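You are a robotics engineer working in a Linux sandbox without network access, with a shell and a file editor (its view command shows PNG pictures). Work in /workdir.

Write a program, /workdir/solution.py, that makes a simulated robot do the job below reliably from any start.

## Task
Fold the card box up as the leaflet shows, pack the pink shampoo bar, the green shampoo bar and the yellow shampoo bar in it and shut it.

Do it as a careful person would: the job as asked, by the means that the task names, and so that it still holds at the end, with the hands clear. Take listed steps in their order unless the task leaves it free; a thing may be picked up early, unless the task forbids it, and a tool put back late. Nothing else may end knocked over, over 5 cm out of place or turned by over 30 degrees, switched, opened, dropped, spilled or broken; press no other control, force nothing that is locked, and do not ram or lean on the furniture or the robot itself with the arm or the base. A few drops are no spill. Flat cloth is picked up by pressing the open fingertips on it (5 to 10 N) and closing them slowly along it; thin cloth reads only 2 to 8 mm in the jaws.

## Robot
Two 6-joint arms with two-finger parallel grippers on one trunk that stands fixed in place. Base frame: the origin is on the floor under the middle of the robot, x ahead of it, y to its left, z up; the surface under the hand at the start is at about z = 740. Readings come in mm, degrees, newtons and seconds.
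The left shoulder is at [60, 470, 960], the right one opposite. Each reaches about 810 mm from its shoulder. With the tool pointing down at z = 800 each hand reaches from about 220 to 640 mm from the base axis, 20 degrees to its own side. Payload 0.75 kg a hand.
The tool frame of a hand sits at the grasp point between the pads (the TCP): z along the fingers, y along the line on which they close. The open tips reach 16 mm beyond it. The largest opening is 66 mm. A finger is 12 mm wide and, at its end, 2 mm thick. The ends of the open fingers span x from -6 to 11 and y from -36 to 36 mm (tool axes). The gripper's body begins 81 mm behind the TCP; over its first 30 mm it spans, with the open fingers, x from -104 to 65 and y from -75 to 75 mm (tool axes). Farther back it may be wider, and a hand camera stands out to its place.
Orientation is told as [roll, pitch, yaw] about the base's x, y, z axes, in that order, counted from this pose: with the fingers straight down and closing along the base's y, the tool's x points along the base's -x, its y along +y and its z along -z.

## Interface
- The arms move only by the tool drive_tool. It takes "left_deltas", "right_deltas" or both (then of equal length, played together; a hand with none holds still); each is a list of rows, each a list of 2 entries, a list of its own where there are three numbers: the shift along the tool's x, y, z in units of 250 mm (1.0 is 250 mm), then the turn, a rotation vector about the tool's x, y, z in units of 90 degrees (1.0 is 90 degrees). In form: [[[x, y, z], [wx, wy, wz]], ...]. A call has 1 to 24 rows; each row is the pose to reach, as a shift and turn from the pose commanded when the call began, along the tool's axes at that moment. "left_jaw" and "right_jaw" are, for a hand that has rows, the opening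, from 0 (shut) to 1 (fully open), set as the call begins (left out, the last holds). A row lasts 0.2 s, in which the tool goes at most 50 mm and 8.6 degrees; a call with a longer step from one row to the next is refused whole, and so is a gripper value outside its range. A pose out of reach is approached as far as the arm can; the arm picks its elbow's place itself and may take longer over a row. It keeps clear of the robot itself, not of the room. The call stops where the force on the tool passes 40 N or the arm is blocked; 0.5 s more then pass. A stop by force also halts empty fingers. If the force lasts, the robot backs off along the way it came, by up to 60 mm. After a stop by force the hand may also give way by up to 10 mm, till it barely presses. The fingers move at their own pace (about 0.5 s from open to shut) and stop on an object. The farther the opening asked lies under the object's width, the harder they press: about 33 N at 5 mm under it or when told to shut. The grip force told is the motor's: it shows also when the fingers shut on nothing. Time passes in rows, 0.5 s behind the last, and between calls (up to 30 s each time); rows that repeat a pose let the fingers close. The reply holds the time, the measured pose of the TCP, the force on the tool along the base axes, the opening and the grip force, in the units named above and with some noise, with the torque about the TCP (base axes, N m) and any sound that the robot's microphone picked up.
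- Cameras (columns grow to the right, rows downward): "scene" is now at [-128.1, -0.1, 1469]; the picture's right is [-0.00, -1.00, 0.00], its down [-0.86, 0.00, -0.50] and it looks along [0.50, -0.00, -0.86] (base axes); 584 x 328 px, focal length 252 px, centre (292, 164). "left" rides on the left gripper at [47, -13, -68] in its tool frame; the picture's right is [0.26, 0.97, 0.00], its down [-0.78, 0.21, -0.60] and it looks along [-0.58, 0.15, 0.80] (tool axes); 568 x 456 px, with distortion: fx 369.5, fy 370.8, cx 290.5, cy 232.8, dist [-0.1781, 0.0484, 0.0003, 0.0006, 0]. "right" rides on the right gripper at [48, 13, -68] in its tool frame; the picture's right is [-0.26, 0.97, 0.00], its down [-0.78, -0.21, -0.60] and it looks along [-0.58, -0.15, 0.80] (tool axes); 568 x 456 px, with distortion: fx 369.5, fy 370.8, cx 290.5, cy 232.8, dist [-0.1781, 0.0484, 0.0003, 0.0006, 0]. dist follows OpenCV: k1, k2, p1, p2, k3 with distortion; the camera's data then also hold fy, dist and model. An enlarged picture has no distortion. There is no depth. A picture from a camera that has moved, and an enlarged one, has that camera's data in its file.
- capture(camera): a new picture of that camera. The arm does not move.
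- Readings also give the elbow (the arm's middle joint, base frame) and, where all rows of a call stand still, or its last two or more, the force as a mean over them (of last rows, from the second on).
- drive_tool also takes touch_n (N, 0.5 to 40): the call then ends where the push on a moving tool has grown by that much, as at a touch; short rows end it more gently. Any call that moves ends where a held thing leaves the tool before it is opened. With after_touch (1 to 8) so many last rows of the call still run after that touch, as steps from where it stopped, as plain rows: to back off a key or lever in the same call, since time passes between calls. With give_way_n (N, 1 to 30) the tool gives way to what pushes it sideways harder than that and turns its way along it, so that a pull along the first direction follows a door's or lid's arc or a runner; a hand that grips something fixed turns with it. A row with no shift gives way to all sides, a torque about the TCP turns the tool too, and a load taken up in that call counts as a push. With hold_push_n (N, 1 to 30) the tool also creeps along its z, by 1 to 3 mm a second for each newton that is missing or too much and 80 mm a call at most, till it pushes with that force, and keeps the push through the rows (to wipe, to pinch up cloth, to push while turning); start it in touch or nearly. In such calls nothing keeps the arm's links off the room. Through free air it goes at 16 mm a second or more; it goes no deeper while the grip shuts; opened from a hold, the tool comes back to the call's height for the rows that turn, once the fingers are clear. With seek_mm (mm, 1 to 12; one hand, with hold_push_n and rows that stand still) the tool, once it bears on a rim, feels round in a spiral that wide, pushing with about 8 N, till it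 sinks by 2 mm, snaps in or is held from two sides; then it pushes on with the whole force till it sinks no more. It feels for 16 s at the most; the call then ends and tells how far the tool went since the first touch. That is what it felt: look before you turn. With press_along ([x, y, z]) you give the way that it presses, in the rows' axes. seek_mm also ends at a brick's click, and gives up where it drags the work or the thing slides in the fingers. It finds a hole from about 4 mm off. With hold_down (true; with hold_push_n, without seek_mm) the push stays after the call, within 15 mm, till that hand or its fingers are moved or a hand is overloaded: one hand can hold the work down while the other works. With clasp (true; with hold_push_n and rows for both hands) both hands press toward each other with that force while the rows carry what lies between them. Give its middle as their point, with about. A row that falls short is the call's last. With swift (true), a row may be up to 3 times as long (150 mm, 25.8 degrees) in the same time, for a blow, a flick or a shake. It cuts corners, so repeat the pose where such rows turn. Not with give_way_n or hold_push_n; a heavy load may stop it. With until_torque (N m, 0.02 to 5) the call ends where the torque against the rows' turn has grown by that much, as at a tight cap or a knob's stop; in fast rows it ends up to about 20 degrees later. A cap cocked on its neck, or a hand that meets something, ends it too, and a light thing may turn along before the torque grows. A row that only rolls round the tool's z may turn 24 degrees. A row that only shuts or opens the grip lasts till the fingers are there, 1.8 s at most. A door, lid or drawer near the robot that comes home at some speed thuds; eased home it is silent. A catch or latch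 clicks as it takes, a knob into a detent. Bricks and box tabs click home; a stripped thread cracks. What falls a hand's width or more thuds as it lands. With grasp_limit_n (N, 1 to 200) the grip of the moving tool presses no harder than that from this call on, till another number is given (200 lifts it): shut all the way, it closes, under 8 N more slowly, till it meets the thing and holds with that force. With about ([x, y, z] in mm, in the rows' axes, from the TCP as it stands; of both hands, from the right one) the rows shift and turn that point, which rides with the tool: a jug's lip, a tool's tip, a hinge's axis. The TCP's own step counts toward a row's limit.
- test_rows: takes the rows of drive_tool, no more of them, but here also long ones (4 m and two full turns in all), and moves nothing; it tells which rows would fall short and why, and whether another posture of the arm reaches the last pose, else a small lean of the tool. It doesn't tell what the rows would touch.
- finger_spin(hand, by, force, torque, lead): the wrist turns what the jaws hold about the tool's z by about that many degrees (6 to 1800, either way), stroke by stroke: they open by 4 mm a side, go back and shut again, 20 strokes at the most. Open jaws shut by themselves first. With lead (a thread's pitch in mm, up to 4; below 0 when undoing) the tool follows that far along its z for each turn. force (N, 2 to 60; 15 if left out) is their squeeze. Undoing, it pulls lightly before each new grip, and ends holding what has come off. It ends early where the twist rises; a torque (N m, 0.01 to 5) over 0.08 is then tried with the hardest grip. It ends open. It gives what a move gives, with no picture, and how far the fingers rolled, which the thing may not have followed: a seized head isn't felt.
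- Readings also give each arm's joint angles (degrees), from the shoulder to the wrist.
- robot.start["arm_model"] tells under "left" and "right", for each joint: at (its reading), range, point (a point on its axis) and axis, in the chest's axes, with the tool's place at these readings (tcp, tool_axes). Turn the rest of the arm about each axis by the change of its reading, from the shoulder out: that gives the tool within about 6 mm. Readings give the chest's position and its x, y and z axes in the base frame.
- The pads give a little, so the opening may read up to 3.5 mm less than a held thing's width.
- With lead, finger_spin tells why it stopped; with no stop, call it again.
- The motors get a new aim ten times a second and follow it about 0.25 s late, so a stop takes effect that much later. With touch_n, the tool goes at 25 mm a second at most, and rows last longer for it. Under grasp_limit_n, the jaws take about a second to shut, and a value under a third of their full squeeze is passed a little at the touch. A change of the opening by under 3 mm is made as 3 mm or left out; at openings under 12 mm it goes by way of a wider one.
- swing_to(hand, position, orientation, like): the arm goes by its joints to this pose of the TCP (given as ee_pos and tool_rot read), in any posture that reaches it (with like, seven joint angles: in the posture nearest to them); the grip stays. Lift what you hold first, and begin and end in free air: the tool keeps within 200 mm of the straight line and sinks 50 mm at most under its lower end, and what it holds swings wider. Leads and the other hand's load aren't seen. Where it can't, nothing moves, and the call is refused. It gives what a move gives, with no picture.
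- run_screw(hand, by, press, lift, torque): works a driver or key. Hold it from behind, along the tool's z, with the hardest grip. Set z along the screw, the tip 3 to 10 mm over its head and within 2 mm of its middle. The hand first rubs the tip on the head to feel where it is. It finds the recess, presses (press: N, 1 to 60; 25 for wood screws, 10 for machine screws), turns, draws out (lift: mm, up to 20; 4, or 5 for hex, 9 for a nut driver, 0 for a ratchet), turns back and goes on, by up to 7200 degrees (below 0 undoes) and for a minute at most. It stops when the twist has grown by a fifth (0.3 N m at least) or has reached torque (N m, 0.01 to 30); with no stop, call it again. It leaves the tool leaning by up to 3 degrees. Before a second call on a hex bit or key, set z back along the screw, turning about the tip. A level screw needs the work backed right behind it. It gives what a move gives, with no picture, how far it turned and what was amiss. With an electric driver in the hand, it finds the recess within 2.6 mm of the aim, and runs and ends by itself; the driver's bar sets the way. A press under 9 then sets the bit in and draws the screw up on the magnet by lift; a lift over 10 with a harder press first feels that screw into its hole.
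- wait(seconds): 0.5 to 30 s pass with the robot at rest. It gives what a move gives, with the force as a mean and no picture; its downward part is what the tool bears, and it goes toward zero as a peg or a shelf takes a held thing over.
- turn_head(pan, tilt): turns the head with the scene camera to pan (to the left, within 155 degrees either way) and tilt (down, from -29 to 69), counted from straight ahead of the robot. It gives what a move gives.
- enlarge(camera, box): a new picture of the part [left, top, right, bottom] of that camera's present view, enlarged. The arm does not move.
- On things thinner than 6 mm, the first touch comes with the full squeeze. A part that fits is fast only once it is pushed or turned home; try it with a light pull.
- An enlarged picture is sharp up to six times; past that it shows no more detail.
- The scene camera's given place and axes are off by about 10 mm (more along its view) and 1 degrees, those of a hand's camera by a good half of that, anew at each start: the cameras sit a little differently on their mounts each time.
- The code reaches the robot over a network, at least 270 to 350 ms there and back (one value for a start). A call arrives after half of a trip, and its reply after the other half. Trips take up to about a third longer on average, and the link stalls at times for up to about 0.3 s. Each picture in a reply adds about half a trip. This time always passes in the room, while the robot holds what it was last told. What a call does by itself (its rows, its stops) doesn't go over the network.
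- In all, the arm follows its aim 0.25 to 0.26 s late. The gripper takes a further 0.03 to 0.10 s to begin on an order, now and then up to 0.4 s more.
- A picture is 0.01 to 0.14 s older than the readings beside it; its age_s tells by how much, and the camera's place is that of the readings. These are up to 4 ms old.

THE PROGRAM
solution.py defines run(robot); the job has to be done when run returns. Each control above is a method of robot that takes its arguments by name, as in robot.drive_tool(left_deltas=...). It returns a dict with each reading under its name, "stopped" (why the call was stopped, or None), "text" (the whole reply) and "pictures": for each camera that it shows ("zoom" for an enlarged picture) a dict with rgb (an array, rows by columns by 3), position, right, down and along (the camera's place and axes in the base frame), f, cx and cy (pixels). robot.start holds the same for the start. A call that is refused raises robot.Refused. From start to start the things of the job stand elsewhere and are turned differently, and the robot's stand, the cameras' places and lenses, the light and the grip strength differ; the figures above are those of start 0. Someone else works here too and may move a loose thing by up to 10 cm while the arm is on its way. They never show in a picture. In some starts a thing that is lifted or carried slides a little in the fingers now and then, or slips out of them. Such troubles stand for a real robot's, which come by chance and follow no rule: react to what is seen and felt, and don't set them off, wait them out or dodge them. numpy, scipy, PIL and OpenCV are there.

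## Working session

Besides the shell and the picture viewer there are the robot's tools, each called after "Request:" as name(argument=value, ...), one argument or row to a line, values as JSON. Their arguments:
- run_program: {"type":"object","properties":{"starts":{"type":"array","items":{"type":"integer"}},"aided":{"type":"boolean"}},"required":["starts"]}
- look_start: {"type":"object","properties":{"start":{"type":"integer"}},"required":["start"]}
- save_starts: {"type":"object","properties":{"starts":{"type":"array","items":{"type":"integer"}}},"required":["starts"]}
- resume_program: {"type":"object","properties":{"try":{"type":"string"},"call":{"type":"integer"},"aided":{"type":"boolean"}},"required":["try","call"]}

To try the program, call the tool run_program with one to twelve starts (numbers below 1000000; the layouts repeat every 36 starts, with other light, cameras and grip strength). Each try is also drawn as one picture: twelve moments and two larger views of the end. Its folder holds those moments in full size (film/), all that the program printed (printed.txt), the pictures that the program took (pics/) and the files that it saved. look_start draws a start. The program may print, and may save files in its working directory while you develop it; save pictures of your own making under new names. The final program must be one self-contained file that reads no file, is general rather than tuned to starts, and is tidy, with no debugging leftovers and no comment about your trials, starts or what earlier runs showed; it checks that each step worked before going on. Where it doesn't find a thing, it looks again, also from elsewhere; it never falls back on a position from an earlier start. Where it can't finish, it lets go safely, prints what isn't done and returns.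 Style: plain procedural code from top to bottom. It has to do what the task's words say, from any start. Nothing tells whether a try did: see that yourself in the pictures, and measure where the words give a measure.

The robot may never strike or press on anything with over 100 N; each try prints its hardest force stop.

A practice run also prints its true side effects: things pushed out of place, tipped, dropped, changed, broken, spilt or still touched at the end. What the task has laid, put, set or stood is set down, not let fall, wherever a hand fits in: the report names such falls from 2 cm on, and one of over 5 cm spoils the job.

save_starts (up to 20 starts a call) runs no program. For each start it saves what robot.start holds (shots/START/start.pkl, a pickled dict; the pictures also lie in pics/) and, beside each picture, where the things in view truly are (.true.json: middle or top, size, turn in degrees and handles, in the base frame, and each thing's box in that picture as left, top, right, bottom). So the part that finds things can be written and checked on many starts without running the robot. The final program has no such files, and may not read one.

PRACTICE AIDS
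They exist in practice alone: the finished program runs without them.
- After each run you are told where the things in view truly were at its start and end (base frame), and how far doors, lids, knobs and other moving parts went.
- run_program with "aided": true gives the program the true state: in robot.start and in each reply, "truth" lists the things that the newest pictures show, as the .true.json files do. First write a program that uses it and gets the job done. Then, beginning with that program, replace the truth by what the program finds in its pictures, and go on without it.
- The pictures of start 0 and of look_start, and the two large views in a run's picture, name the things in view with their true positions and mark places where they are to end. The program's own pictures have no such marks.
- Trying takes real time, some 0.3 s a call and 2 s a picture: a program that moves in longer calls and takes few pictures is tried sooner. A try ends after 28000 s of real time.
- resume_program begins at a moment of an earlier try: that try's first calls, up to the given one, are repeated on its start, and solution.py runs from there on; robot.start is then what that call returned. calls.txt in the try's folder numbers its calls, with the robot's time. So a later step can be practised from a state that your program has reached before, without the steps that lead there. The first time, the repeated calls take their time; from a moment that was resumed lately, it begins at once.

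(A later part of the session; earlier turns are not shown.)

Request:
run_program(
  starts=[237,241,242,243,244,245,246,247,248,249,250,251],
  aided=true,
)

```text
start 237: the program ran to its end; ended at 1853 s after 813 calls; force stops 0; side effects: none; picture: runs/123_start237/film.png
truly, at the start (base frame, mm): card box middle [367.0, -77.0, 741.0], turned 153.0 degrees; shampoo bar middle [421.0, 220.0, 759.0], turned -58.0 degrees; card box inside top [367.0, -79.0, 743.0], turned 153.0 degrees; shampoo bar middle [502.0, 259.0, 759.0], turned -72.0 degrees; shampoo bar middle [583.0, 298.0, 759.0], turned -61.0 degrees; card box back wall middle [325.0, -161.0, 741.0], turned to -0.0 degrees (shut 90.0, open 0.0); drying board middle [502.0, 259.0, 744.0], turned -64.0 degrees; card box right side middle [261.0, -23.0, 741.0], turned to 0.0 degrees (shut 90.0, open 0.0); card box right back ear middle [219.0, -107.0, 741.0], turned to 0.0 degrees (shut 90.0, open 0.0); card box front wall middle [410.0, 7.0, 741.0], turned to -0.0 degrees (shut 90.0, open 0.0); card box left side middle [474.0, -132.0, 741.0], turned to 0.0 degrees (shut 90.0, open 0.0); card box wall top middle [422.0, 30.0, 741.0], turned to -0.0 degrees (shut 90.0, open 0.0); card box right front ear middle [305.0, 63.0, 741.0], turned to -0.0 degrees (shut 90.0, open 0.0); card box left back ear middle [431.0, -215.0, 741.0], turned to 0.0 degrees (shut 90.0, open 0.0); card box lid middle [284.0, -241.0, 741.0], turned to 0.0 degrees (shut 90.0, open 0.0); card box inner wall middle [434.0, 52.0, 741.0], turned to 0.0 degrees (shut 90.0, open 0.0)
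truly, at the end (base frame, mm): card box middle [331.0, -62.0, 741.0], turned -179.0 degrees; shampoo bar middle [280.0, -58.0, 754.0], turned 1.0 degrees; card box inside top [331.0, -63.0, 743.0], turned -179.0 degrees; shampoo bar middle [330.0, -59.0, 754.0], turned -89.0 degrees; shampoo bar middle [383.0, -56.0, 754.0], turned -89.0 degrees; drying board middle [502.0, 259.0, 744.0], turned -64.0 degrees; card box back wall middle [332.0, -134.0, 764.0], turned to 87.4 degrees (shut 90.0, open 0.0); card box right back ear middle [260.0, -131.0, 764.0], turned to 89.5 degrees (shut 90.0, open 0.0); card box left back ear middle [403.0, -129.0, 764.0], turned to 89.5 degrees (shut 90.0, open 0.0)
truly, parts that move: card box back wall turns from 90 (shut) to 0 (open) degrees: -0 at the start, -0.7 to 91.5 on the way, 87.4 at the end; card box right side turns from 90 (shut) to 0 (open) degrees: 0 at the start, 0 to 149 on the way, 89.7 at the end; card box right back ear turns from 90 (shut) to 0 (open) degrees: 0 at the start, -30.4 to 162.7 on the way, 89.5 at the end; card box front wall turns from 90 (shut) to 0 (open) degrees: -0 at the start, -4.3 to 90.6 on the way, 89.3 at the end; card box left side turns from 90 (shut) to 0 (open) degrees: 0 at the start, 0 to 149.7 on the way, 89.1 at the end; card box wall top turns from 90 (shut) to 0 (open) degrees: -0 at the start, -0.2 to 120 on the way, 90.1 at the end; card box right front ear turns from 90 (shut) to 0 (open) degrees: -0 at the start, -29.8 to 155.3 on the way, 89.6 at the end; card box left back ear turns from 90 (shut) to 0 (open) degrees: 0 at the start, -33.1 to 161 on the way, 89.5 at the end
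The box is folded, packed and shut.

start 241: the program ran to its end; ended at 1607 s after 730 calls; force stops 0; side effects: none; picture: runs/123_start241/film.png
truly, at the start (base frame, mm): card box middle [290.0, -9.0, 741.0], turned 164.0 degrees; shampoo bar middle [611.0, 228.0, 759.0], turned 79.0 degrees; card box inside top [289.0, -11.0, 743.0], turned 164.0 degrees; shampoo bar middle [525.0, 255.0, 759.0], turned 65.0 degrees; shampoo bar middle [439.0, 281.0, 759.0], turned 76.0 degrees; card box left side middle [404.0, -41.0, 741.0], turned to 0.0 degrees (shut 90.0, open 0.0); card box left back ear middle [379.0, -131.0, 741.0], turned to 0.0 degrees (shut 90.0, open 0.0); card box back wall middle [264.0, -100.0, 741.0], turned to -0.0 degrees (shut 90.0, open 0.0); card box inner wall middle [329.0, 131.0, 741.0], turned to 0.0 degrees (shut 90.0, open 0.0); card box left front ear middle [430.0, 52.0, 741.0], turned to -0.0 degrees (shut 90.0, open 0.0); drying board middle [525.0, 255.0, 744.0], turned 73.0 degrees; card box wall top middle [322.0, 107.0, 741.0], turned to -0.0 degrees (shut 90.0, open 0.0); card box front wall middle [315.0, 82.0, 741.0], turned to -0.0 degrees (shut 90.0, open 0.0); card box left lid wing middle [344.0, -217.0, 741.0], turned to 0.0 degrees (shut 90.0, open 0.0); card box lid middle [240.0, -185.0, 741.0], turned to -0.0 degrees (shut 90.0, open 0.0); card box lid flap middle [217.0, -267.0, 741.0], turned to 0.0 degrees (shut 90.0, open 0.0)
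truly, at the end (base frame, mm): card box middle [325.0, -51.0, 741.0], turned 180.0 degrees; shampoo bar middle [270.0, -49.0, 754.0], turned 90.0 degrees; card box inside top [325.0, -53.0, 743.0], turned 180.0 degrees; shampoo bar middle [326.0, -48.0, 754.0], turned 90.0 degrees; shampoo bar middle [376.0, -50.0, 754.0], turned 90.0 degrees; drying board middle [525.0, 255.0, 744.0], turned 73.0 degrees; card box back wall middle [325.0, -124.0, 764.0], turned to 87.4 degrees (shut 90.0, open 0.0); card box right back ear middle [254.0, -119.0, 764.0], turned to 89.8 degrees (shut 90.0, open 0.0); card box left back ear middle [396.0, -120.0, 764.0], turned to 90.0 degrees (shut 90.0, open 0.0)
truly, parts that move: card box left side turns from 90 (shut) to 0 (open) degrees: 0 at the start, 0 to 147.5 on the way, 89.8 at the end; card box left back ear turns from 90 (shut) to 0 (open) degrees: 0 at the start, -27.3 to 161.6 on the way, 90 at the end; card box back wall turns from 90 (shut) to 0 (open) degrees: -0 at the start, -0.7 to 91.5 on the way, 87.4 at the end; card box inner wall turns from 90 (shut) to 0 (open) degrees: 0 at the start, -1.1 to 109.1 on the way, 84.8 at the end; card box left front ear turns from 90 (shut) to 0 (open) degrees: -0 at the start, -26.9 to 155.8 on the way, 89.6 at the end; card box wall top turns from 90 (shut) to 0 (open) degrees: -0 at the start, -0.2 to 118 on the way, 94.2 at the end; card box front wall turns from 90 (shut) to 0 (open) degrees: -0 at the start, -3.5 to 90.7 on the way, 89.4 at the end; card box left lid wing turns from 90 (shut) to 0 (open) degrees: 0 at the start, 0 to 162.6 on the way, 96 at the end
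The box is folded, packed and shut.

start 242: the program ran to its end; ended at 1642 s after 744 calls; force stops 0; side effects: none; picture: runs/123_start242/film.png
truly, at the start (base frame, mm): card box middle [374.0, -177.0, 741.0], turned -20.0 degrees; shampoo bar middle [335.0, 283.0, 759.0], turned -87.0 degrees; card box inside top [374.0, -175.0, 743.0], turned -20.0 degrees; shampoo bar middle [425.0, 279.0, 759.0], turned -101.0 degrees; shampoo bar middle [515.0, 274.0, 759.0], turned -90.0 degrees; card box left back ear middle [294.0, -48.0, 741.0], turned to 0.0 degrees (shut 90.0, open 0.0); card box back wall middle [406.0, -88.0, 741.0], turned to -0.0 degrees (shut 90.0, open 0.0); card box left lid wing middle [334.0, 35.0, 741.0], turned to 0.0 degrees (shut 90.0, open 0.0); card box left side middle [262.0, -137.0, 741.0], turned to 0.0 degrees (shut 90.0, open 0.0); card box lid middle [436.0, -4.0, 741.0], turned to 0.0 degrees (shut 90.0, open 0.0); card box lid flap middle [464.0, 75.0, 741.0], turned to 0.0 degrees (shut 90.0, open 0.0); card box right back ear middle [517.0, -129.0, 741.0], turned to 0.0 degrees (shut 90.0, open 0.0); card box left front ear middle [229.0, -228.0, 741.0], turned to -0.0 degrees (shut 90.0, open 0.0); drying board middle [425.0, 279.0, 744.0], turned -93.0 degrees; card box right lid wing middle [539.0, -38.0, 741.0], turned to 0.0 degrees (shut 90.0, open 0.0); card box front wall middle [342.0, -266.0, 741.0], turned to -0.0 degrees (shut 90.0, open 0.0)
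truly, at the end (base frame, mm): card box middle [334.0, -58.0, 741.0], turned -179.0 degrees; shampoo bar middle [282.0, -56.0, 754.0], turned -89.0 degrees; card box inside top [334.0, -60.0, 743.0], turned -179.0 degrees; shampoo bar middle [338.0, -58.0, 754.0], turned -89.0 degrees; shampoo bar middle [388.0, -53.0, 754.0], turned -89.0 degrees; drying board middle [425.0, 279.0, 744.0], turned -93.0 degrees; card box back wall middle [335.0, -131.0, 764.0], turned to 87.3 degrees (shut 90.0, open 0.0); card box right back ear middle [264.0, -127.0, 764.0], turned to 89.9 degrees (shut 90.0, open 0.0)
truly, parts that move: card box left back ear turns from 90 (shut) to 0 (open) degrees: 0 at the start, -27.8 to 161.6 on the way, 90.3 at the end; card box back wall turns from 90 (shut) to 0 (open) degrees: -0 at the start, -0.6 to 91 on the way, 87.3 at the end; card box left lid wing turns from 90 (shut) to 0 (open) degrees: 0 at the start, 0 to 159.4 on the way, 93.2 at the end; card box left side turns from 90 (shut) to 0 (open) degrees: 0 at the start, 0 to 148.1 on the way, 89.6 at the end; card box lid turns from 90 (shut) to 0 (open) degrees: 0 at the start, -0.2 to 93.9 on the way, 93.3 at the end; card box lid flap turns from 90 (shut) to 0 (open) degrees: 0 at the start, 0 to 121.6 on the way, 86.3 at the end; card box right back ear turns from 90 (shut) to 0 (open) degrees: 0 at the start, -28.9 to 160.4 on the way, 89.9 at the end; card box left front ear turns from 90 (shut) to 0 (open) degrees: -0 at the start, -27.8 to 156.5 on the way, 89.6 at the end
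The box is folded, packed and shut.

start 243: the program ran to its end; ended at 1615 s after 732 calls; force stops 0; side effects: none; picture: runs/123_start243/film.png
truly, at the start (base frame, mm): card box middle [398.0, -26.0, 741.0], turned -172.0 degrees; shampoo bar middle [343.0, 438.0, 759.0], turned -176.0 degrees; card box inside top [399.0, -28.0, 743.0], turned -172.0 degrees; shampoo bar middle [340.0, 348.0, 759.0], turned 170.0 degrees; shampoo bar middle [336.0, 258.0, 759.0], turned -179.0 degrees; card box right front ear middle [267.0, 53.0, 741.0], turned to -0.0 degrees (shut 90.0, open 0.0); card box right side middle [280.0, -43.0, 741.0], turned to 0.0 degrees (shut 90.0, open 0.0); card box front wall middle [385.0, 67.0, 741.0], turned to -0.0 degrees (shut 90.0, open 0.0); card box wall top middle [381.0, 93.0, 741.0], turned to -0.0 degrees (shut 90.0, open 0.0); card box inner wall middle [378.0, 118.0, 741.0], turned to 0.0 degrees (shut 90.0, open 0.0); card box right back ear middle [294.0, -136.0, 741.0], turned to 0.0 degrees (shut 90.0, open 0.0); card box back wall middle [412.0, -120.0, 741.0], turned to -0.0 degrees (shut 90.0, open 0.0); card box left front ear middle [502.0, 86.0, 741.0], turned to -0.0 degrees (shut 90.0, open 0.0); card box left side middle [516.0, -9.0, 741.0], turned to 0.0 degrees (shut 90.0, open 0.0); card box right lid wing middle [317.0, -226.0, 741.0], turned to 0.0 degrees (shut 90.0, open 0.0); drying board middle [340.0, 348.0, 744.0], turned 178.0 degrees
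truly, at the end (base frame, mm): card box middle [335.0, -52.0, 741.0], turned 179.0 degrees; shampoo bar middle [283.0, -50.0, 754.0], turned 180.0 degrees; card box inside top [335.0, -54.0, 743.0], turned 179.0 degrees; shampoo bar middle [337.0, -50.0, 754.0], turned 179.0 degrees; shampoo bar middle [388.0, -49.0, 754.0], turned 179.0 degrees; drying board middle [340.0, 348.0, 744.0], turned 178.0 degrees; card box back wall middle [334.0, -125.0, 764.0], turned to 87.4 degrees (shut 90.0, open 0.0); card box right back ear middle [263.0, -120.0, 764.0], turned to 89.4 degrees (shut 90.0, open 0.0); card box left back ear middle [405.0, -122.0, 764.0], turned to 89.4 degrees (shut 90.0, open 0.0)
truly, parts that move: card box right front ear turns from 90 (shut) to 0 (open) degrees: -0 at the start, -31.2 to 156.3 on the way, 89.6 at the end; card box right side turns from 90 (shut) to 0 (open) degrees: 0 at the start, 0 to 149 on the way, 89.7 at the end; card box front wall turns from 90 (shut) to 0 (open) degrees: -0 at the start, -1.7 to 90.7 on the way, 89.3 at the end; card box wall top turns from 90 (shut) to 0 (open) degrees: -0 at the start, -0.2 to 119.7 on the way, 90.6 at the end; card box inner wall turns from 90 (shut) to 0 (open) degrees: 0 at the start, -1.4 to 107.9 on the way, 88.5 at the end; card box right back ear turns from 90 (shut) to 0 (open) degrees: 0 at the start, -31.8 to 160.3 on the way, 89.4 at the end; card box back wall turns from 90 (shut) to 0 (open) degrees: -0 at the start, -0.6 to 90.6 on the way, 87.4 at the end; card box left front ear turns from 90 (shut) to 0 (open) degrees: -0 at the start, -26 to 155.8 on the way, 89.6 at the end
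The box is folded, packed and shut.

start 244: the program ran to its end; ended at 1617 s after 737 calls; force stops 0; side effects: none; picture: runs/123_start244/film.png
truly, at the start (base frame, mm): card box middle [438.0, -121.0, 741.0], turned -179.0 degrees; shampoo bar middle [569.0, 294.0, 759.0], turned 173.0 degrees; card box inside top [438.0, -122.0, 743.0], turned -179.0 degrees; shampoo bar middle [549.0, 207.0, 759.0], turned 159.0 degrees; shampoo bar middle [529.0, 119.0, 759.0], turned 170.0 degrees; card box right side middle [319.0, -123.0, 741.0], turned to 0.0 degrees (shut 90.0, open 0.0); card box right front ear middle [317.0, -26.0, 741.0], turned to -0.0 degrees (shut 90.0, open 0.0); card box right back ear middle [321.0, -216.0, 741.0], turned to 0.0 degrees (shut 90.0, open 0.0); card box front wall middle [436.0, -26.0, 741.0], turned to -0.0 degrees (shut 90.0, open 0.0); card box wall top middle [436.0, -1.0, 741.0], turned to -0.0 degrees (shut 90.0, open 0.0); card box inner wall middle [435.0, 25.0, 741.0], turned to 0.0 degrees (shut 90.0, open 0.0); card box back wall middle [440.0, -215.0, 741.0], turned to -0.0 degrees (shut 90.0, open 0.0); card box right lid wing middle [332.0, -309.0, 741.0], turned to 0.0 degrees (shut 90.0, open 0.0); drying board middle [549.0, 207.0, 744.0], turned 167.0 degrees; card box lid middle [441.0, -304.0, 741.0], turned to 0.0 degrees (shut 90.0, open 0.0); card box left side middle [557.0, -119.0, 741.0], turned to 0.0 degrees (shut 90.0, open 0.0)
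truly, at the end (base frame, mm): card box middle [365.0, -62.0, 741.0], turned -180.0 degrees; shampoo bar middle [314.0, -61.0, 754.0], turned 89.0 degrees; card box inside top [365.0, -64.0, 743.0], turned -180.0 degrees; shampoo bar middle [370.0, -59.0, 754.0], turned -180.0 degrees; shampoo bar middle [421.0, -59.0, 754.0], turned -180.0 degrees; card box back wall middle [365.0, -135.0, 764.0], turned to 87.4 degrees (shut 90.0, open 0.0); card box right back ear middle [294.0, -130.0, 764.0], turned to 90.5 degrees (shut 90.0, open 0.0); drying board middle [549.0, 207.0, 744.0], turned 167.0 degrees
truly, parts that move: card box right side turns from 90 (shut) to 0 (open) degrees: 0 at the start, 0 to 148.9 on the way, 89.7 at the end; card box right front ear turns from 90 (shut) to 0 (open) degrees: -0 at the start, -30.1 to 155.6 on the way, 89.6 at the end; card box right back ear turns from 90 (shut) to 0 (open) degrees: 0 at the start, -30.7 to 160.9 on the way, 90.5 at the end; card box front wall turns from 90 (shut) to 0 (open) degrees: -0 at the start, -2.1 to 90.7 on the way, 89.4 at the end; card box wall top turns from 90 (shut) to 0 (open) degrees: -0 at the start, -0.1 to 118.2 on the way, 86.2 at the end; card box inner wall turns from 90 (shut) to 0 (open) degrees: 0 at the start, -1.3 to 109.2 on the way, 92.9 at the end; card box back wall turns from 90 (shut) to 0 (open) degrees: -0 at the start, -0.6 to 90.6 on the way, 87.4 at the end; card box right lid wing turns from 90 (shut) to 0 (open) degrees: 0 at the start, 0 to 162.8 on the way, 96 at the end
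The box is folded, packed and shut.

start 245: the program ran to its end; ended at 1685 s after 766 calls; force stops 0; side effects: none; picture: runs/123_start245/film.png
truly, at the start (base frame, mm): card box middle [387.0, -220.0, 741.0], turned -166.0 degrees; shampoo bar middle [473.0, 224.0, 759.0], turned 145.0 degrees; card box inside top [387.0, -222.0, 743.0], turned -166.0 degrees; shampoo bar middle [414.0, 156.0, 759.0], turned 131.0 degrees; shampoo bar middle [355.0, 88.0, 759.0], turned 142.0 degrees; card box front wall middle [365.0, -128.0, 741.0], turned to -0.0 degrees (shut 90.0, open 0.0); card box wall top middle [358.0, -103.0, 741.0], turned to -0.0 degrees (shut 90.0, open 0.0); card box right front ear middle [248.0, -154.0, 741.0], turned to -0.0 degrees (shut 90.0, open 0.0); card box inner wall middle [352.0, -79.0, 741.0], turned to 0.0 degrees (shut 90.0, open 0.0); card box right side middle [271.0, -248.0, 741.0], turned to 0.0 degrees (shut 90.0, open 0.0); drying board middle [414.0, 156.0, 744.0], turned 139.0 degrees; card box left front ear middle [480.0, -98.0, 741.0], turned to -0.0 degrees (shut 90.0, open 0.0); card box back wall middle [410.0, -312.0, 741.0], turned to -0.0 degrees (shut 90.0, open 0.0); card box left side middle [503.0, -192.0, 741.0], turned to 0.0 degrees (shut 90.0, open 0.0); card box right back ear middle [294.0, -339.0, 741.0], turned to 0.0 degrees (shut 90.0, open 0.0); card box left back ear middle [525.0, -283.0, 741.0], turned to 0.0 degrees (shut 90.0, open 0.0)
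truly, at the end (base frame, mm): card box middle [334.0, -64.0, 741.0], turned -179.0 degrees; shampoo bar middle [282.0, -63.0, 754.0], turned -179.0 degrees; card box inside top [334.0, -66.0, 743.0], turned -179.0 degrees; shampoo bar middle [336.0, -62.0, 754.0], turned -179.0 degrees; shampoo bar middle [386.0, -61.0, 754.0], turned -179.0 degrees; card box back wall middle [336.0, -137.0, 764.0], turned to 87.4 degrees (shut 90.0, open 0.0); card box right back ear middle [264.0, -134.0, 764.0], turned to 89.7 degrees (shut 90.0, open 0.0); card box left back ear middle [407.0, -131.0, 764.0], turned to 90.0 degrees (shut 90.0, open 0.0); drying board middle [414.0, 156.0, 744.0], turned 139.0 degrees
truly, parts that move: card box front wall turns from 90 (shut) to 0 (open) degrees: -0 at the start, -2.5 to 90.7 on the way, 89.3 at the end; card box wall top turns from 90 (shut) to 0 (open) degrees: -0 at the start, -0.2 to 118.8 on the way, 88.4 at the end; card box right front ear turns from 90 (shut) to 0 (open) degrees: -0 at the start, -27.8 to 155.7 on the way, 89.6 at the end; card box inner wall turns from 90 (shut) to 0 (open) degrees: 0 at the start, -1.4 to 109.5 on the way, 90.7 at the end; card box right side turns from 90 (shut) to 0 (open) degrees: 0 at the start, 0 to 147.4 on the way, 89 at the end; card box left front ear turns from 90 (shut) to 0 (open) degrees: -0 at the start, -25.8 to 156.3 on the way, 89.6 at the end; card box back wall turns from 90 (shut) to 0 (open) degrees: -0 at the start, -0.6 to 90.7 on the way, 87.4 at the end; card box left side turns from 90 (shut) to 0 (open) degrees: 0 at the start, 0 to 147 on the way, 89.7 at the end
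The box is folded, packed and shut.

start 246: the program ran to its end; ended at 1740 s after 791 calls; force stops 0; side effects: none; picture: runs/123_start246/film.png
truly, at the start (base frame, mm): card box middle [292.0, -107.0, 741.0], turned 145.0 degrees; shampoo bar middle [596.0, 208.0, 759.0], turned 124.0 degrees; card box inside top [291.0, -109.0, 743.0], turned 145.0 degrees; shampoo bar middle [516.0, 165.0, 759.0], turned 110.0 degrees; shampoo bar middle [437.0, 122.0, 759.0], turned 121.0 degrees; card box front wall middle [346.0, -30.0, 741.0], turned to -0.0 degrees (shut 90.0, open 0.0); card box left side middle [389.0, -176.0, 741.0], turned to 0.0 degrees (shut 90.0, open 0.0); card box wall top middle [361.0, -9.0, 741.0], turned to -0.0 degrees (shut 90.0, open 0.0); card box left front ear middle [445.0, -97.0, 741.0], turned to -0.0 degrees (shut 90.0, open 0.0); card box inner wall middle [376.0, 12.0, 741.0], turned to -0.0 degrees (shut 90.0, open 0.0); card box back wall middle [238.0, -184.0, 741.0], turned to -0.0 degrees (shut 90.0, open 0.0); card box left back ear middle [335.0, -252.0, 741.0], turned to 0.0 degrees (shut 90.0, open 0.0); card box right side middle [195.0, -39.0, 741.0], turned to 0.0 degrees (shut 90.0, open 0.0); card box right front ear middle [251.0, 40.0, 741.0], turned to -0.0 degrees (shut 90.0, open 0.0); card box lid middle [186.0, -257.0, 741.0], turned to -0.0 degrees (shut 90.0, open 0.0); card box left lid wing middle [274.0, -322.0, 741.0], turned to 0.0 degrees (shut 90.0, open 0.0)
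truly, at the end (base frame, mm): card box middle [327.0, -54.0, 741.0], turned -179.0 degrees; shampoo bar middle [375.0, -54.0, 754.0], turned 92.0 degrees; card box inside top [327.0, -55.0, 743.0], turned -179.0 degrees; shampoo bar middle [322.0, -59.0, 754.0], turned -179.0 degrees; shampoo bar middle [272.0, -58.0, 754.0], turned -179.0 degrees; box leaflet middle [623.0, -273.0, 873.0], turned -88.0 degrees; card box back wall middle [329.0, -126.0, 764.0], turned to 87.5 degrees (shut 90.0, open 0.0); card box right back ear middle [258.0, -124.0, 764.0], turned to 90.1 degrees (shut 90.0, open 0.0)
truly, parts that move: card box front wall turns from 90 (shut) to 0 (open) degrees: -0 at the start, -2 to 90.7 on the way, 89.4 at the end; card box left side turns from 90 (shut) to 0 (open) degrees: 0 at the start, 0 to 148.8 on the way, 89.7 at the end; card box wall top turns from 90 (shut) to 0 (open) degrees: -0 at the start, -0.2 to 119.1 on the way, 94 at the end; card box left front ear turns from 90 (shut) to 0 (open) degrees: -0 at the start, -28.9 to 155.8 on the way, 89.6 at the end; card box inner wall turns from 90 (shut) to 0 (open) degrees: -0 at the start, -1.4 to 109.5 on the way, 85.1 at the end; card box back wall turns from 90 (shut) to 0 (open) degrees: -0 at the start, -0.7 to 91.5 on the way, 87.5 at the end; card box left back ear turns from 90 (shut) to 0 (open) degrees: 0 at the start, -29.4 to 161.1 on the way, 90 at the end; card box right side turns from 90 (shut) to 0 (open) degrees: 0 at the start, 0 to 149.8 on the way, 89.7 at the end
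The box is folded, packed and shut.

start 247: the program ran to its end; ended at 1558 s after 713 calls; force stops 0; side effects: none; picture: runs/123_start247/film.png
truly, at the start (base frame, mm): card box middle [314.0, -134.0, 741.0], turned -178.0 degrees; shampoo bar middle [480.0, 88.0, 759.0], turned -74.0 degrees; card box inside top [314.0, -136.0, 743.0], turned -178.0 degrees; shampoo bar middle [569.0, 104.0, 759.0], turned -88.0 degrees; shampoo bar middle [657.0, 119.0, 759.0], turned -77.0 degrees; card box back wall middle [317.0, -228.0, 741.0], turned to -0.0 degrees (shut 90.0, open 0.0); card box front wall middle [312.0, -40.0, 741.0], turned to -0.0 degrees (shut 90.0, open 0.0); card box left side middle [433.0, -131.0, 741.0], turned to 0.0 degrees (shut 90.0, open 0.0); card box wall top middle [311.0, -14.0, 741.0], turned to -0.0 degrees (shut 90.0, open 0.0); card box left back ear middle [435.0, -225.0, 741.0], turned to 0.0 degrees (shut 90.0, open 0.0); card box left front ear middle [430.0, -34.0, 741.0], turned to -0.0 degrees (shut 90.0, open 0.0); card box inner wall middle [310.0, 11.0, 741.0], turned to 0.0 degrees (shut 90.0, open 0.0); card box lid middle [319.0, -317.0, 741.0], turned to 0.0 degrees (shut 90.0, open 0.0); card box left lid wing middle [428.0, -317.0, 741.0], turned to 0.0 degrees (shut 90.0, open 0.0); card box right lid wing middle [210.0, -323.0, 741.0], turned to 0.0 degrees (shut 90.0, open 0.0); card box lid flap middle [321.0, -402.0, 741.0], turned to 0.0 degrees (shut 90.0, open 0.0)
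truly, at the end (base frame, mm): card box middle [334.0, -59.0, 741.0], turned 179.0 degrees; shampoo bar middle [283.0, -56.0, 754.0], turned 0.0 degrees; card box inside top [334.0, -60.0, 743.0], turned 179.0 degrees; shampoo bar middle [337.0, -57.0, 754.0], turned -89.0 degrees; shampoo bar middle [388.0, -58.0, 754.0], turned -90.0 degrees; card box back wall middle [333.0, -131.0, 764.0], turned to 87.4 degrees (shut 90.0, open 0.0); card box right back ear middle [262.0, -127.0, 764.0], turned to 89.4 degrees (shut 90.0, open 0.0); card box left back ear middle [405.0, -128.0, 764.0], turned to 89.4 degrees (shut 90.0, open 0.0)
truly, parts that move: card box back wall turns from 90 (shut) to 0 (open) degrees: -0 at the start, -0.6 to 90.6 on the way, 87.4 at the end; card box front wall turns from 90 (shut) to 0 (open) degrees: -0 at the start, -1.3 to 90.7 on the way, 89.3 at the end; card box left side turns from 90 (shut) to 0 (open) degrees: 0 at the start, 0 to 148.3 on the way, 89.6 at the end; card box wall top turns from 90 (shut) to 0 (open) degrees: -0 at the start, -0.2 to 119.5 on the way, 89.8 at the end; card box left back ear turns from 90 (shut) to 0 (open) degrees: 0 at the start, -28 to 161.8 on the way, 89.4 at the end; card box left front ear turns from 90 (shut) to 0 (open) degrees: -0 at the start, -27.8 to 156.5 on the way, 89.6 at the end; card box inner wall turns from 90 (shut) to 0 (open) degrees: 0 at the start, -2.1 to 108.1 on the way, 89.3 at the end; card box lid turns from 90 (shut) to 0 (open) degrees: 0 at the start, -0.3 to 94.8 on the way, 94.8 at the end
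The box is folded, packed and shut.

start 248: the program ran to its end; ended at 1572 s after 717 calls; force stops 0; side effects: none; picture: runs/123_start248/film.png
truly, at the start (base frame, mm): card box middle [301.0, -228.0, 741.0], turned 179.0 degrees; shampoo bar middle [471.0, 89.0, 759.0], turned 23.0 degrees; card box inside top [301.0, -230.0, 743.0], turned 179.0 degrees; shampoo bar middle [445.0, 175.0, 759.0], turned 9.0 degrees; shampoo bar middle [418.0, 261.0, 759.0], turned 20.0 degrees; card box left side middle [420.0, -230.0, 741.0], turned to 0.0 degrees (shut 90.0, open 0.0); card box front wall middle [302.0, -134.0, 741.0], turned to -0.0 degrees (shut 90.0, open 0.0); card box left front ear middle [421.0, -133.0, 741.0], turned to -0.0 degrees (shut 90.0, open 0.0); drying board middle [445.0, 175.0, 744.0], turned 17.0 degrees; card box wall top middle [302.0, -108.0, 741.0], turned to -0.0 degrees (shut 90.0, open 0.0); card box left back ear middle [418.0, -324.0, 741.0], turned to 0.0 degrees (shut 90.0, open 0.0); card box back wall middle [299.0, -323.0, 741.0], turned to -0.0 degrees (shut 90.0, open 0.0); card box inner wall middle [303.0, -83.0, 741.0], turned to 0.0 degrees (shut 90.0, open 0.0); card box left lid wing middle [407.0, -416.0, 741.0], turned to 0.0 degrees (shut 90.0, open 0.0); card box lid middle [298.0, -412.0, 741.0], turned to 0.0 degrees (shut 90.0, open 0.0); box leaflet middle [725.0, -137.0, 873.0], turned -96.0 degrees
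truly, at the end (base frame, mm): card box middle [328.0, -58.0, 741.0], turned -180.0 degrees; shampoo bar middle [276.0, -55.0, 754.0], turned 91.0 degrees; card box inside top [328.0, -59.0, 743.0], turned -180.0 degrees; shampoo bar middle [331.0, -56.0, 754.0], turned 91.0 degrees; shampoo bar middle [382.0, -54.0, 754.0], turned 91.0 degrees; card box back wall middle [329.0, -130.0, 764.0], turned to 87.5 degrees (shut 90.0, open 0.0); drying board middle [444.0, 175.0, 744.0], turned 17.0 degrees; card box right back ear middle [257.0, -126.0, 764.0], turned to 90.2 degrees (shut 90.0, open 0.0); card box left back ear middle [400.0, -125.0, 764.0], turned to 90.3 degrees (shut 90.0, open 0.0)
truly, parts that move: card box left side turns from 90 (shut) to 0 (open) degrees: 0 at the start, 0 to 146.2 on the way, 89.7 at the end; card box front wall turns from 90 (shut) to 0 (open) degrees: -0 at the start, -3.3 to 90.8 on the way, 89.4 at the end; card box left front ear turns from 90 (shut) to 0 (open) degrees: -0 at the start, -22.5 to 156.7 on the way, 89.6 at the end; card box wall top turns from 90 (shut) to 0 (open) degrees: -0 at the start, -0.2 to 119.4 on the way, 92.7 at the end; card box left back ear turns from 90 (shut) to 0 (open) degrees: 0 at the start, -22.9 to 161.6 on the way, 90.3 at the end; card box back wall turns from 90 (shut) to 0 (open) degrees: -0 at the start, -0.6 to 90.6 on the way, 87.5 at the end; card box inner wall turns from 90 (shut) to 0 (open) degrees: 0 at the start, -1.7 to 108.5 on the way, 86.5 at the end; card box left lid wing turns from 90 (shut) to 0 (open) degrees: 0 at the start, 0 to 161.5 on the way, 95.2 at the end
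Carrying the yellow bar: it has slipped.
The box is folded, packed and shut.

start 249: the program ran to its end; ended at 1690 s after 761 calls; force stops 0; side effects: none; picture: runs/123_start249/film.png
truly, at the start (base frame, mm): card box middle [424.0, -173.0, 741.0], turned 158.0 degrees; shampoo bar middle [638.0, 146.0, 759.0], turned 102.0 degrees; card box inside top [424.0, -175.0, 743.0], turned 158.0 degrees; shampoo bar middle [548.0, 136.0, 759.0], turned 88.0 degrees; shampoo bar middle [459.0, 127.0, 759.0], turned 99.0 degrees; card box back wall middle [389.0, -261.0, 741.0], turned to -0.0 degrees (shut 90.0, open 0.0); card box right side middle [313.0, -129.0, 741.0], turned to 0.0 degrees (shut 90.0, open 0.0); card box right back ear middle [279.0, -216.0, 741.0], turned to 0.0 degrees (shut 90.0, open 0.0); card box front wall middle [459.0, -86.0, 741.0], turned to -0.0 degrees (shut 90.0, open 0.0); card box lid middle [356.0, -344.0, 741.0], turned to -0.0 degrees (shut 90.0, open 0.0); card box right lid wing middle [254.0, -306.0, 741.0], turned to 0.0 degrees (shut 90.0, open 0.0); card box right front ear middle [349.0, -39.0, 741.0], turned to -0.0 degrees (shut 90.0, open 0.0); card box wall top middle [469.0, -62.0, 741.0], turned to -0.0 degrees (shut 90.0, open 0.0); card box left side middle [535.0, -217.0, 741.0], turned to 0.0 degrees (shut 90.0, open 0.0); card box left back ear middle [500.0, -304.0, 741.0], turned to 0.0 degrees (shut 90.0, open 0.0); card box inner wall middle [478.0, -38.0, 741.0], turned to 0.0 degrees (shut 90.0, open 0.0)
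truly, at the end (base frame, mm): card box middle [332.0, -53.0, 741.0], turned -178.0 degrees; shampoo bar middle [381.0, -54.0, 754.0], turned 92.0 degrees; card box inside top [332.0, -55.0, 743.0], turned -178.0 degrees; shampoo bar middle [331.0, -53.0, 754.0], turned 92.0 degrees; shampoo bar middle [280.0, -54.0, 754.0], turned -179.0 degrees; card box back wall middle [334.0, -126.0, 764.0], turned to 87.3 degrees (shut 90.0, open 0.0); card box right back ear middle [263.0, -124.0, 764.0], turned to 90.2 degrees (shut 90.0, open 0.0)
truly, parts that move: card box back wall turns from 90 (shut) to 0 (open) degrees: -0 at the start, -0.7 to 90.9 on the way, 87.3 at the end; card box right side turns from 90 (shut) to 0 (open) degrees: 0 at the start, 0 to 147.3 on the way, 89.1 at the end; card box right back ear turns from 90 (shut) to 0 (open) degrees: 0 at the start, -26.8 to 161.4 on the way, 90.2 at the end; card box front wall turns from 90 (shut) to 0 (open) degrees: -0 at the start, -2.1 to 90.8 on the way, 89.3 at the end; card box lid turns from 90 (shut) to 0 (open) degrees: -0 at the start, -0.3 to 94.4 on the way, 93.3 at the end; card box right lid wing turns from 90 (shut) to 0 (open) degrees: 0 at the start, 0 to 163.6 on the way, 96 at the end; card box right front ear turns from 90 (shut) to 0 (open) degrees: -0 at the start, -26.4 to 155.9 on the way, 89.6 at the end; card box wall top turns from 90 (shut) to 0 (open) degrees: -0 at the start, -0.2 to 119.6 on the way, 90.2 at the end
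The box is folded, packed and shut.

start 250: the program ran to its end; ended at 1595 s after 725 calls; force stops 0; side effects: none; picture: runs/123_start250/film.png
truly, at the start (base frame, mm): card box middle [406.0, -108.0, 741.0], turned -159.0 degrees; shampoo bar middle [525.0, 228.0, 759.0], turned 118.0 degrees; card box inside top [407.0, -110.0, 743.0], turned -159.0 degrees; shampoo bar middle [441.0, 194.0, 759.0], turned 104.0 degrees; shampoo bar middle [358.0, 161.0, 759.0], turned 115.0 degrees; drying board middle [441.0, 194.0, 744.0], turned 112.0 degrees; card box right side middle [295.0, -152.0, 741.0], turned to 0.0 degrees (shut 90.0, open 0.0); card box right front ear middle [260.0, -62.0, 741.0], turned to -0.0 degrees (shut 90.0, open 0.0); card box front wall middle [372.0, -21.0, 741.0], turned to -0.0 degrees (shut 90.0, open 0.0); card box wall top middle [363.0, 3.0, 741.0], turned to -0.0 degrees (shut 90.0, open 0.0); card box inner wall middle [353.0, 27.0, 741.0], turned to 0.0 degrees (shut 90.0, open 0.0); card box right back ear middle [330.0, -239.0, 741.0], turned to 0.0 degrees (shut 90.0, open 0.0); card box back wall middle [441.0, -196.0, 741.0], turned to -0.0 degrees (shut 90.0, open 0.0); card box left side middle [517.0, -65.0, 741.0], turned to 0.0 degrees (shut 90.0, open 0.0); card box left front ear middle [482.0, 25.0, 741.0], turned to -0.0 degrees (shut 90.0, open 0.0); card box left back ear middle [551.0, -152.0, 741.0], turned to 0.0 degrees (shut 90.0, open 0.0)
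truly, at the end (base frame, mm): card box middle [332.0, -57.0, 741.0], turned -180.0 degrees; shampoo bar middle [379.0, -57.0, 754.0], turned 90.0 degrees; card box inside top [332.0, -58.0, 743.0], turned -180.0 degrees; shampoo bar middle [329.0, -58.0, 754.0], turned 180.0 degrees; shampoo bar middle [279.0, -58.0, 754.0], turned 180.0 degrees; drying board middle [441.0, 194.0, 744.0], turned 112.0 degrees; card box back wall middle [332.0, -129.0, 764.0], turned to 87.4 degrees (shut 90.0, open 0.0); card box right back ear middle [261.0, -125.0, 764.0], turned to 90.5 degrees (shut 90.0, open 0.0); card box left back ear middle [403.0, -125.0, 764.0], turned to 90.3 degrees (shut 90.0, open 0.0)
truly, parts that move: card box right side turns from 90 (shut) to 0 (open) degrees: 0 at the start, 0 to 146.1 on the way, 89.6 at the end; card box right front ear turns from 90 (shut) to 0 (open) degrees: -0 at the start, -23.2 to 155.8 on the way, 89.6 at the end; card box front wall turns from 90 (shut) to 0 (open) degrees: -0 at the start, -2.8 to 90.8 on the way, 89.3 at the end; card box wall top turns from 90 (shut) to 0 (open) degrees: -0 at the start, -0.2 to 117.5 on the way, 89.3 at the end; card box inner wall turns from 90 (shut) to 0 (open) degrees: 0 at the start, -1.2 to 109.1 on the way, 89.8 at the end; card box right back ear turns from 90 (shut) to 0 (open) degrees: 0 at the start, -23.6 to 161.7 on the way, 90.5 at the end; card box back wall turns from 90 (shut) to 0 (open) degrees: -0 at the start, -0.6 to 91 on the way, 87.4 at the end; card box left side turns from 90 (shut) to 0 (open) degrees: 0 at the start, 0 to 148.3 on the way, 89.1 at the end
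The box is folded, packed and shut.

start 251: the program ran to its end; ended at 1490 s after 684 calls; force stops 0; side effects: none; picture: runs/123_start251/film.png
truly, at the start (base frame, mm): card box middle [316.0, -56.0, 741.0], turned 160.0 degrees; shampoo bar middle [324.0, 204.0, 759.0], turned -24.0 degrees; card box inside top [316.0, -58.0, 743.0], turned 160.0 degrees; shampoo bar middle [369.0, 282.0, 759.0], turned -38.0 degrees; shampoo bar middle [414.0, 360.0, 759.0], turned -27.0 degrees; card box front wall middle [348.0, 33.0, 741.0], turned to -0.0 degrees (shut 90.0, open 0.0); drying board middle [369.0, 282.0, 744.0], turned -30.0 degrees; card box wall top middle [357.0, 57.0, 741.0], turned to -0.0 degrees (shut 90.0, open 0.0); card box left side middle [429.0, -96.0, 741.0], turned to 0.0 degrees (shut 90.0, open 0.0); card box left front ear middle [461.0, -5.0, 741.0], turned to -0.0 degrees (shut 90.0, open 0.0); card box inner wall middle [366.0, 81.0, 741.0], turned to 0.0 degrees (shut 90.0, open 0.0); card box back wall middle [285.0, -145.0, 741.0], turned to -0.0 degrees (shut 90.0, open 0.0); card box right side middle [204.0, -16.0, 741.0], turned to 0.0 degrees (shut 90.0, open 0.0); card box left back ear middle [397.0, -184.0, 741.0], turned to 0.0 degrees (shut 90.0, open 0.0); card box right front ear middle [237.0, 75.0, 741.0], turned to -0.0 degrees (shut 90.0, open 0.0); card box lid middle [255.0, -228.0, 741.0], turned to -0.0 degrees (shut 90.0, open 0.0)
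truly, at the end (base frame, mm): card box middle [335.0, -51.0, 741.0], turned -179.0 degrees; shampoo bar middle [280.0, -49.0, 754.0], turned 0.0 degrees; card box inside top [335.0, -53.0, 743.0], turned -179.0 degrees; shampoo bar middle [333.0, -49.0, 754.0], turned 1.0 degrees; shampoo bar middle [385.0, -48.0, 754.0], turned 1.0 degrees; drying board middle [369.0, 282.0, 744.0], turned -30.0 degrees; card box back wall middle [336.0, -124.0, 764.0], turned to 87.4 degrees (shut 90.0, open 0.0); card box right back ear middle [264.0, -121.0, 764.0], turned to 89.4 degrees (shut 90.0, open 0.0)
truly, parts that move: card box front wall turns from 90 (shut) to 0 (open) degrees: -0 at the start, -4 to 90.8 on the way, 89.3 at the end; card box wall top turns from 90 (shut) to 0 (open) degrees: -0 at the start, -0.1 to 118.9 on the way, 90.6 at the end; card box left side turns from 90 (shut) to 0 (open) degrees: 0 at the start, 0 to 148.4 on the way, 89.1 at the end; card box left front ear turns from 90 (shut) to 0 (open) degrees: -0 at the start, -27.9 to 156 on the way, 89.6 at the end; card box inner wall turns from 90 (shut) to 0 (open) degrees: 0 at the start, -1.3 to 108.9 on the way, 88.5 at the end; card box back wall turns from 90 (shut) to 0 (open) degrees: -0 at the start, -0.7 to 90.6 on the way, 87.4 at the end; card box right side turns from 90 (shut) to 0 (open) degrees: 0 at the start, 0 to 148.7 on the way, 89.7 at the end; card box left back ear turns from 90 (shut) to 0 (open) degrees: 0 at the start, -28.3 to 160.9 on the way, 89.4 at the end
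The box is folded, packed and shut.
```

```bash
cd /workdir; for f in runs/123_*/dbg.txt; do echo -n "${f:14:3} "; tail -n1 $f; grep -c TROUBLE $f >/dev/null && grep -h "TROUBLE\|STOP\|REFUSED" $f; done; echo; grep -c . /tmp/shut.txt; grep "<<<<" /tmp/shut.txt; echo; grep TRUE /tmp/shut.txt | awk '{print $(NF-2), $NF}' | sort | head -8; echo; grep -v TRUE /tmp/shut.txt | sort -k12 -r | head -12
```

```text
237 813 1852s END F 89 T 90 I 89 B 87 L 95 P 84 s+ 90 w+ 93 f+ 90 b+ 90 s- 89 w- 96 f- 90 b- 90
241 730 1606s END F 89 T 94 I 85 B 87 L 94 P 85 s+ 90 w+ 98 f+ 90 b+ 90 s- 90 w- 96 f- 90 b- 90
242 744 1642s END F 89 T 90 I 89 B 87 L 93 P 86 s+ 90 w+ 97 f+ 90 b+ 90 s- 90 w- 93 f- 90 b- 90
243 732 1614s END F 89 T 91 I 88 B 87 L 95 P 85 s+ 90 w+ 93 f+ 90 b+ 89 s- 89 w- 95 f- 90 b- 89
244 737 1616s END F 89 T 86 I 93 B 87 L 94 P 85 s+ 90 w+ 96 f+ 90 b+ 90 s- 89 w- 94 f- 90 b- 91
245 766 1684s END F 89 T 88 I 91 B 87 L 95 P 85 s+ 89 w+ 96 f+ 90 b+ 90 s- 90 w- 93 f- 90 b- 90
246 791 1739s END F 89 T 94 I 85 B 88 L 95 P 84 s+ 90 w+ 94 f+ 90 b+ 90 s- 90 w- 96 f- 90 b- 90
247 713 1557s END F 89 T 90 I 89 B 87 L 95 P 85 s+ 89 w+ 93 f+ 90 b+ 89 s- 90 w- 95 f- 90 b- 89
248 717 1571s END F 89 T 93 I 86 B 88 L 95 P 84 s+ 90 w+ 96 f+ 90 b+ 90 s- 90 w- 95 f- 90 b- 90
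249 761 1690s END F 89 T 90 I 89 B 87 L 93 P 86 s+ 89 w+ 96 f+ 90 b+ 90 s- 90 w- 95 f- 90 b- 90
250 725 1594s END F 89 T 89 I 90 B 87 L 94 P 86 s+ 90 w+ 94 f+ 90 b+ 90 s- 89 w- 96 f- 90 b- 90
251 684 1489s END F 89 T 91 I 88 B 87 L 95 P 84 s+ 90 w+ 93 f+ 90 b+ 89 s- 89 w- 95 f- 90 b- 89

153
110_start223 883 open TRUE B 87 L 95 P 84 q 0.72 far 0.86 <<<<
110_start223 886 open TRUE B 87 L 95 P 84 q 0.66 far 0.71 <<<<
110_start223 887 open TRUE B 87 L 95 P 84 q 0.67 far 0.95 <<<<
110_start223 922 open TRUE B 87 L 95 P 84 q 0.69 far 0.76 <<<<
110_start223 925 open TRUE B 87 L 95 P 84 q 0.70 far 0.81 <<<<
110_start223 926 open TRUE B 87 L 95 P 84 q 0.70 far 0.90 <<<<
110_start223 956 open TRUE B 87 L 95 P 84 q 0.64 far 0.82 <<<<
110_start223 883 open TRUE B 87 L 95 P 84 q 0.72 far 0.86 <<<<
110_start223 886 open TRUE B 87 L 95 P 84 q 0.66 far 0.71 <<<<
110_start223 887 open TRUE B 87 L 95 P 84 q 0.67 far 0.95 <<<<
110_start223 922 open TRUE B 87 L 95 P 84 q 0.69 far 0.76 <<<<
110_start223 925 open TRUE B 87 L 95 P 84 q 0.70 far 0.81 <<<<
110_start223 926 open TRUE B 87 L 95 P 84 q 0.70 far 0.90 <<<<
110_start223 956 open TRUE B 87 L 95 P 84 q 0.64 far 0.82 <<<<

0.88 0.91
0.88 0.95
0.88 1.00
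0.88 1.00
0.89 0.95
0.89 0.95
0.89 1.00
0.89 1.00

093_start163 729 open false B 38 L 0 P 61 q 0.87 far 1.00 
089_start5 707 open false B 38 L 0 P 61 q 0.85 far 1.00 
120_start226 737 open false B 38 L 0 P 61 q 0.83 far 1.00 
102_start198 801 open false B 37 L -1 P 59 q 0.83 far 1.00 
102_start186 744 open false B 38 L 0 P 63 q 0.83 far 1.00 
089_start32 698 open false B 38 L 0 P 61 q 0.83 far 1.00 
122_start239 734 open false B 37 L 0 P 62 q 0.82 far 1.00 
121_start226 759 open false B 40 L 0 P 61 q 0.82 far 1.00 
102_start196 747 open false B 37 L 0 P 65 q 0.82 far 1.00 
089_start18 733 open false B 38 L 0 P 62 q 0.82 far 0.95 
122_start236 823 open false B 35 L 1 P 61 q 0.81 far 1.00 
121_start226 737 open false B 38 L 0 P 61 q 0.81 far 1.00 
```

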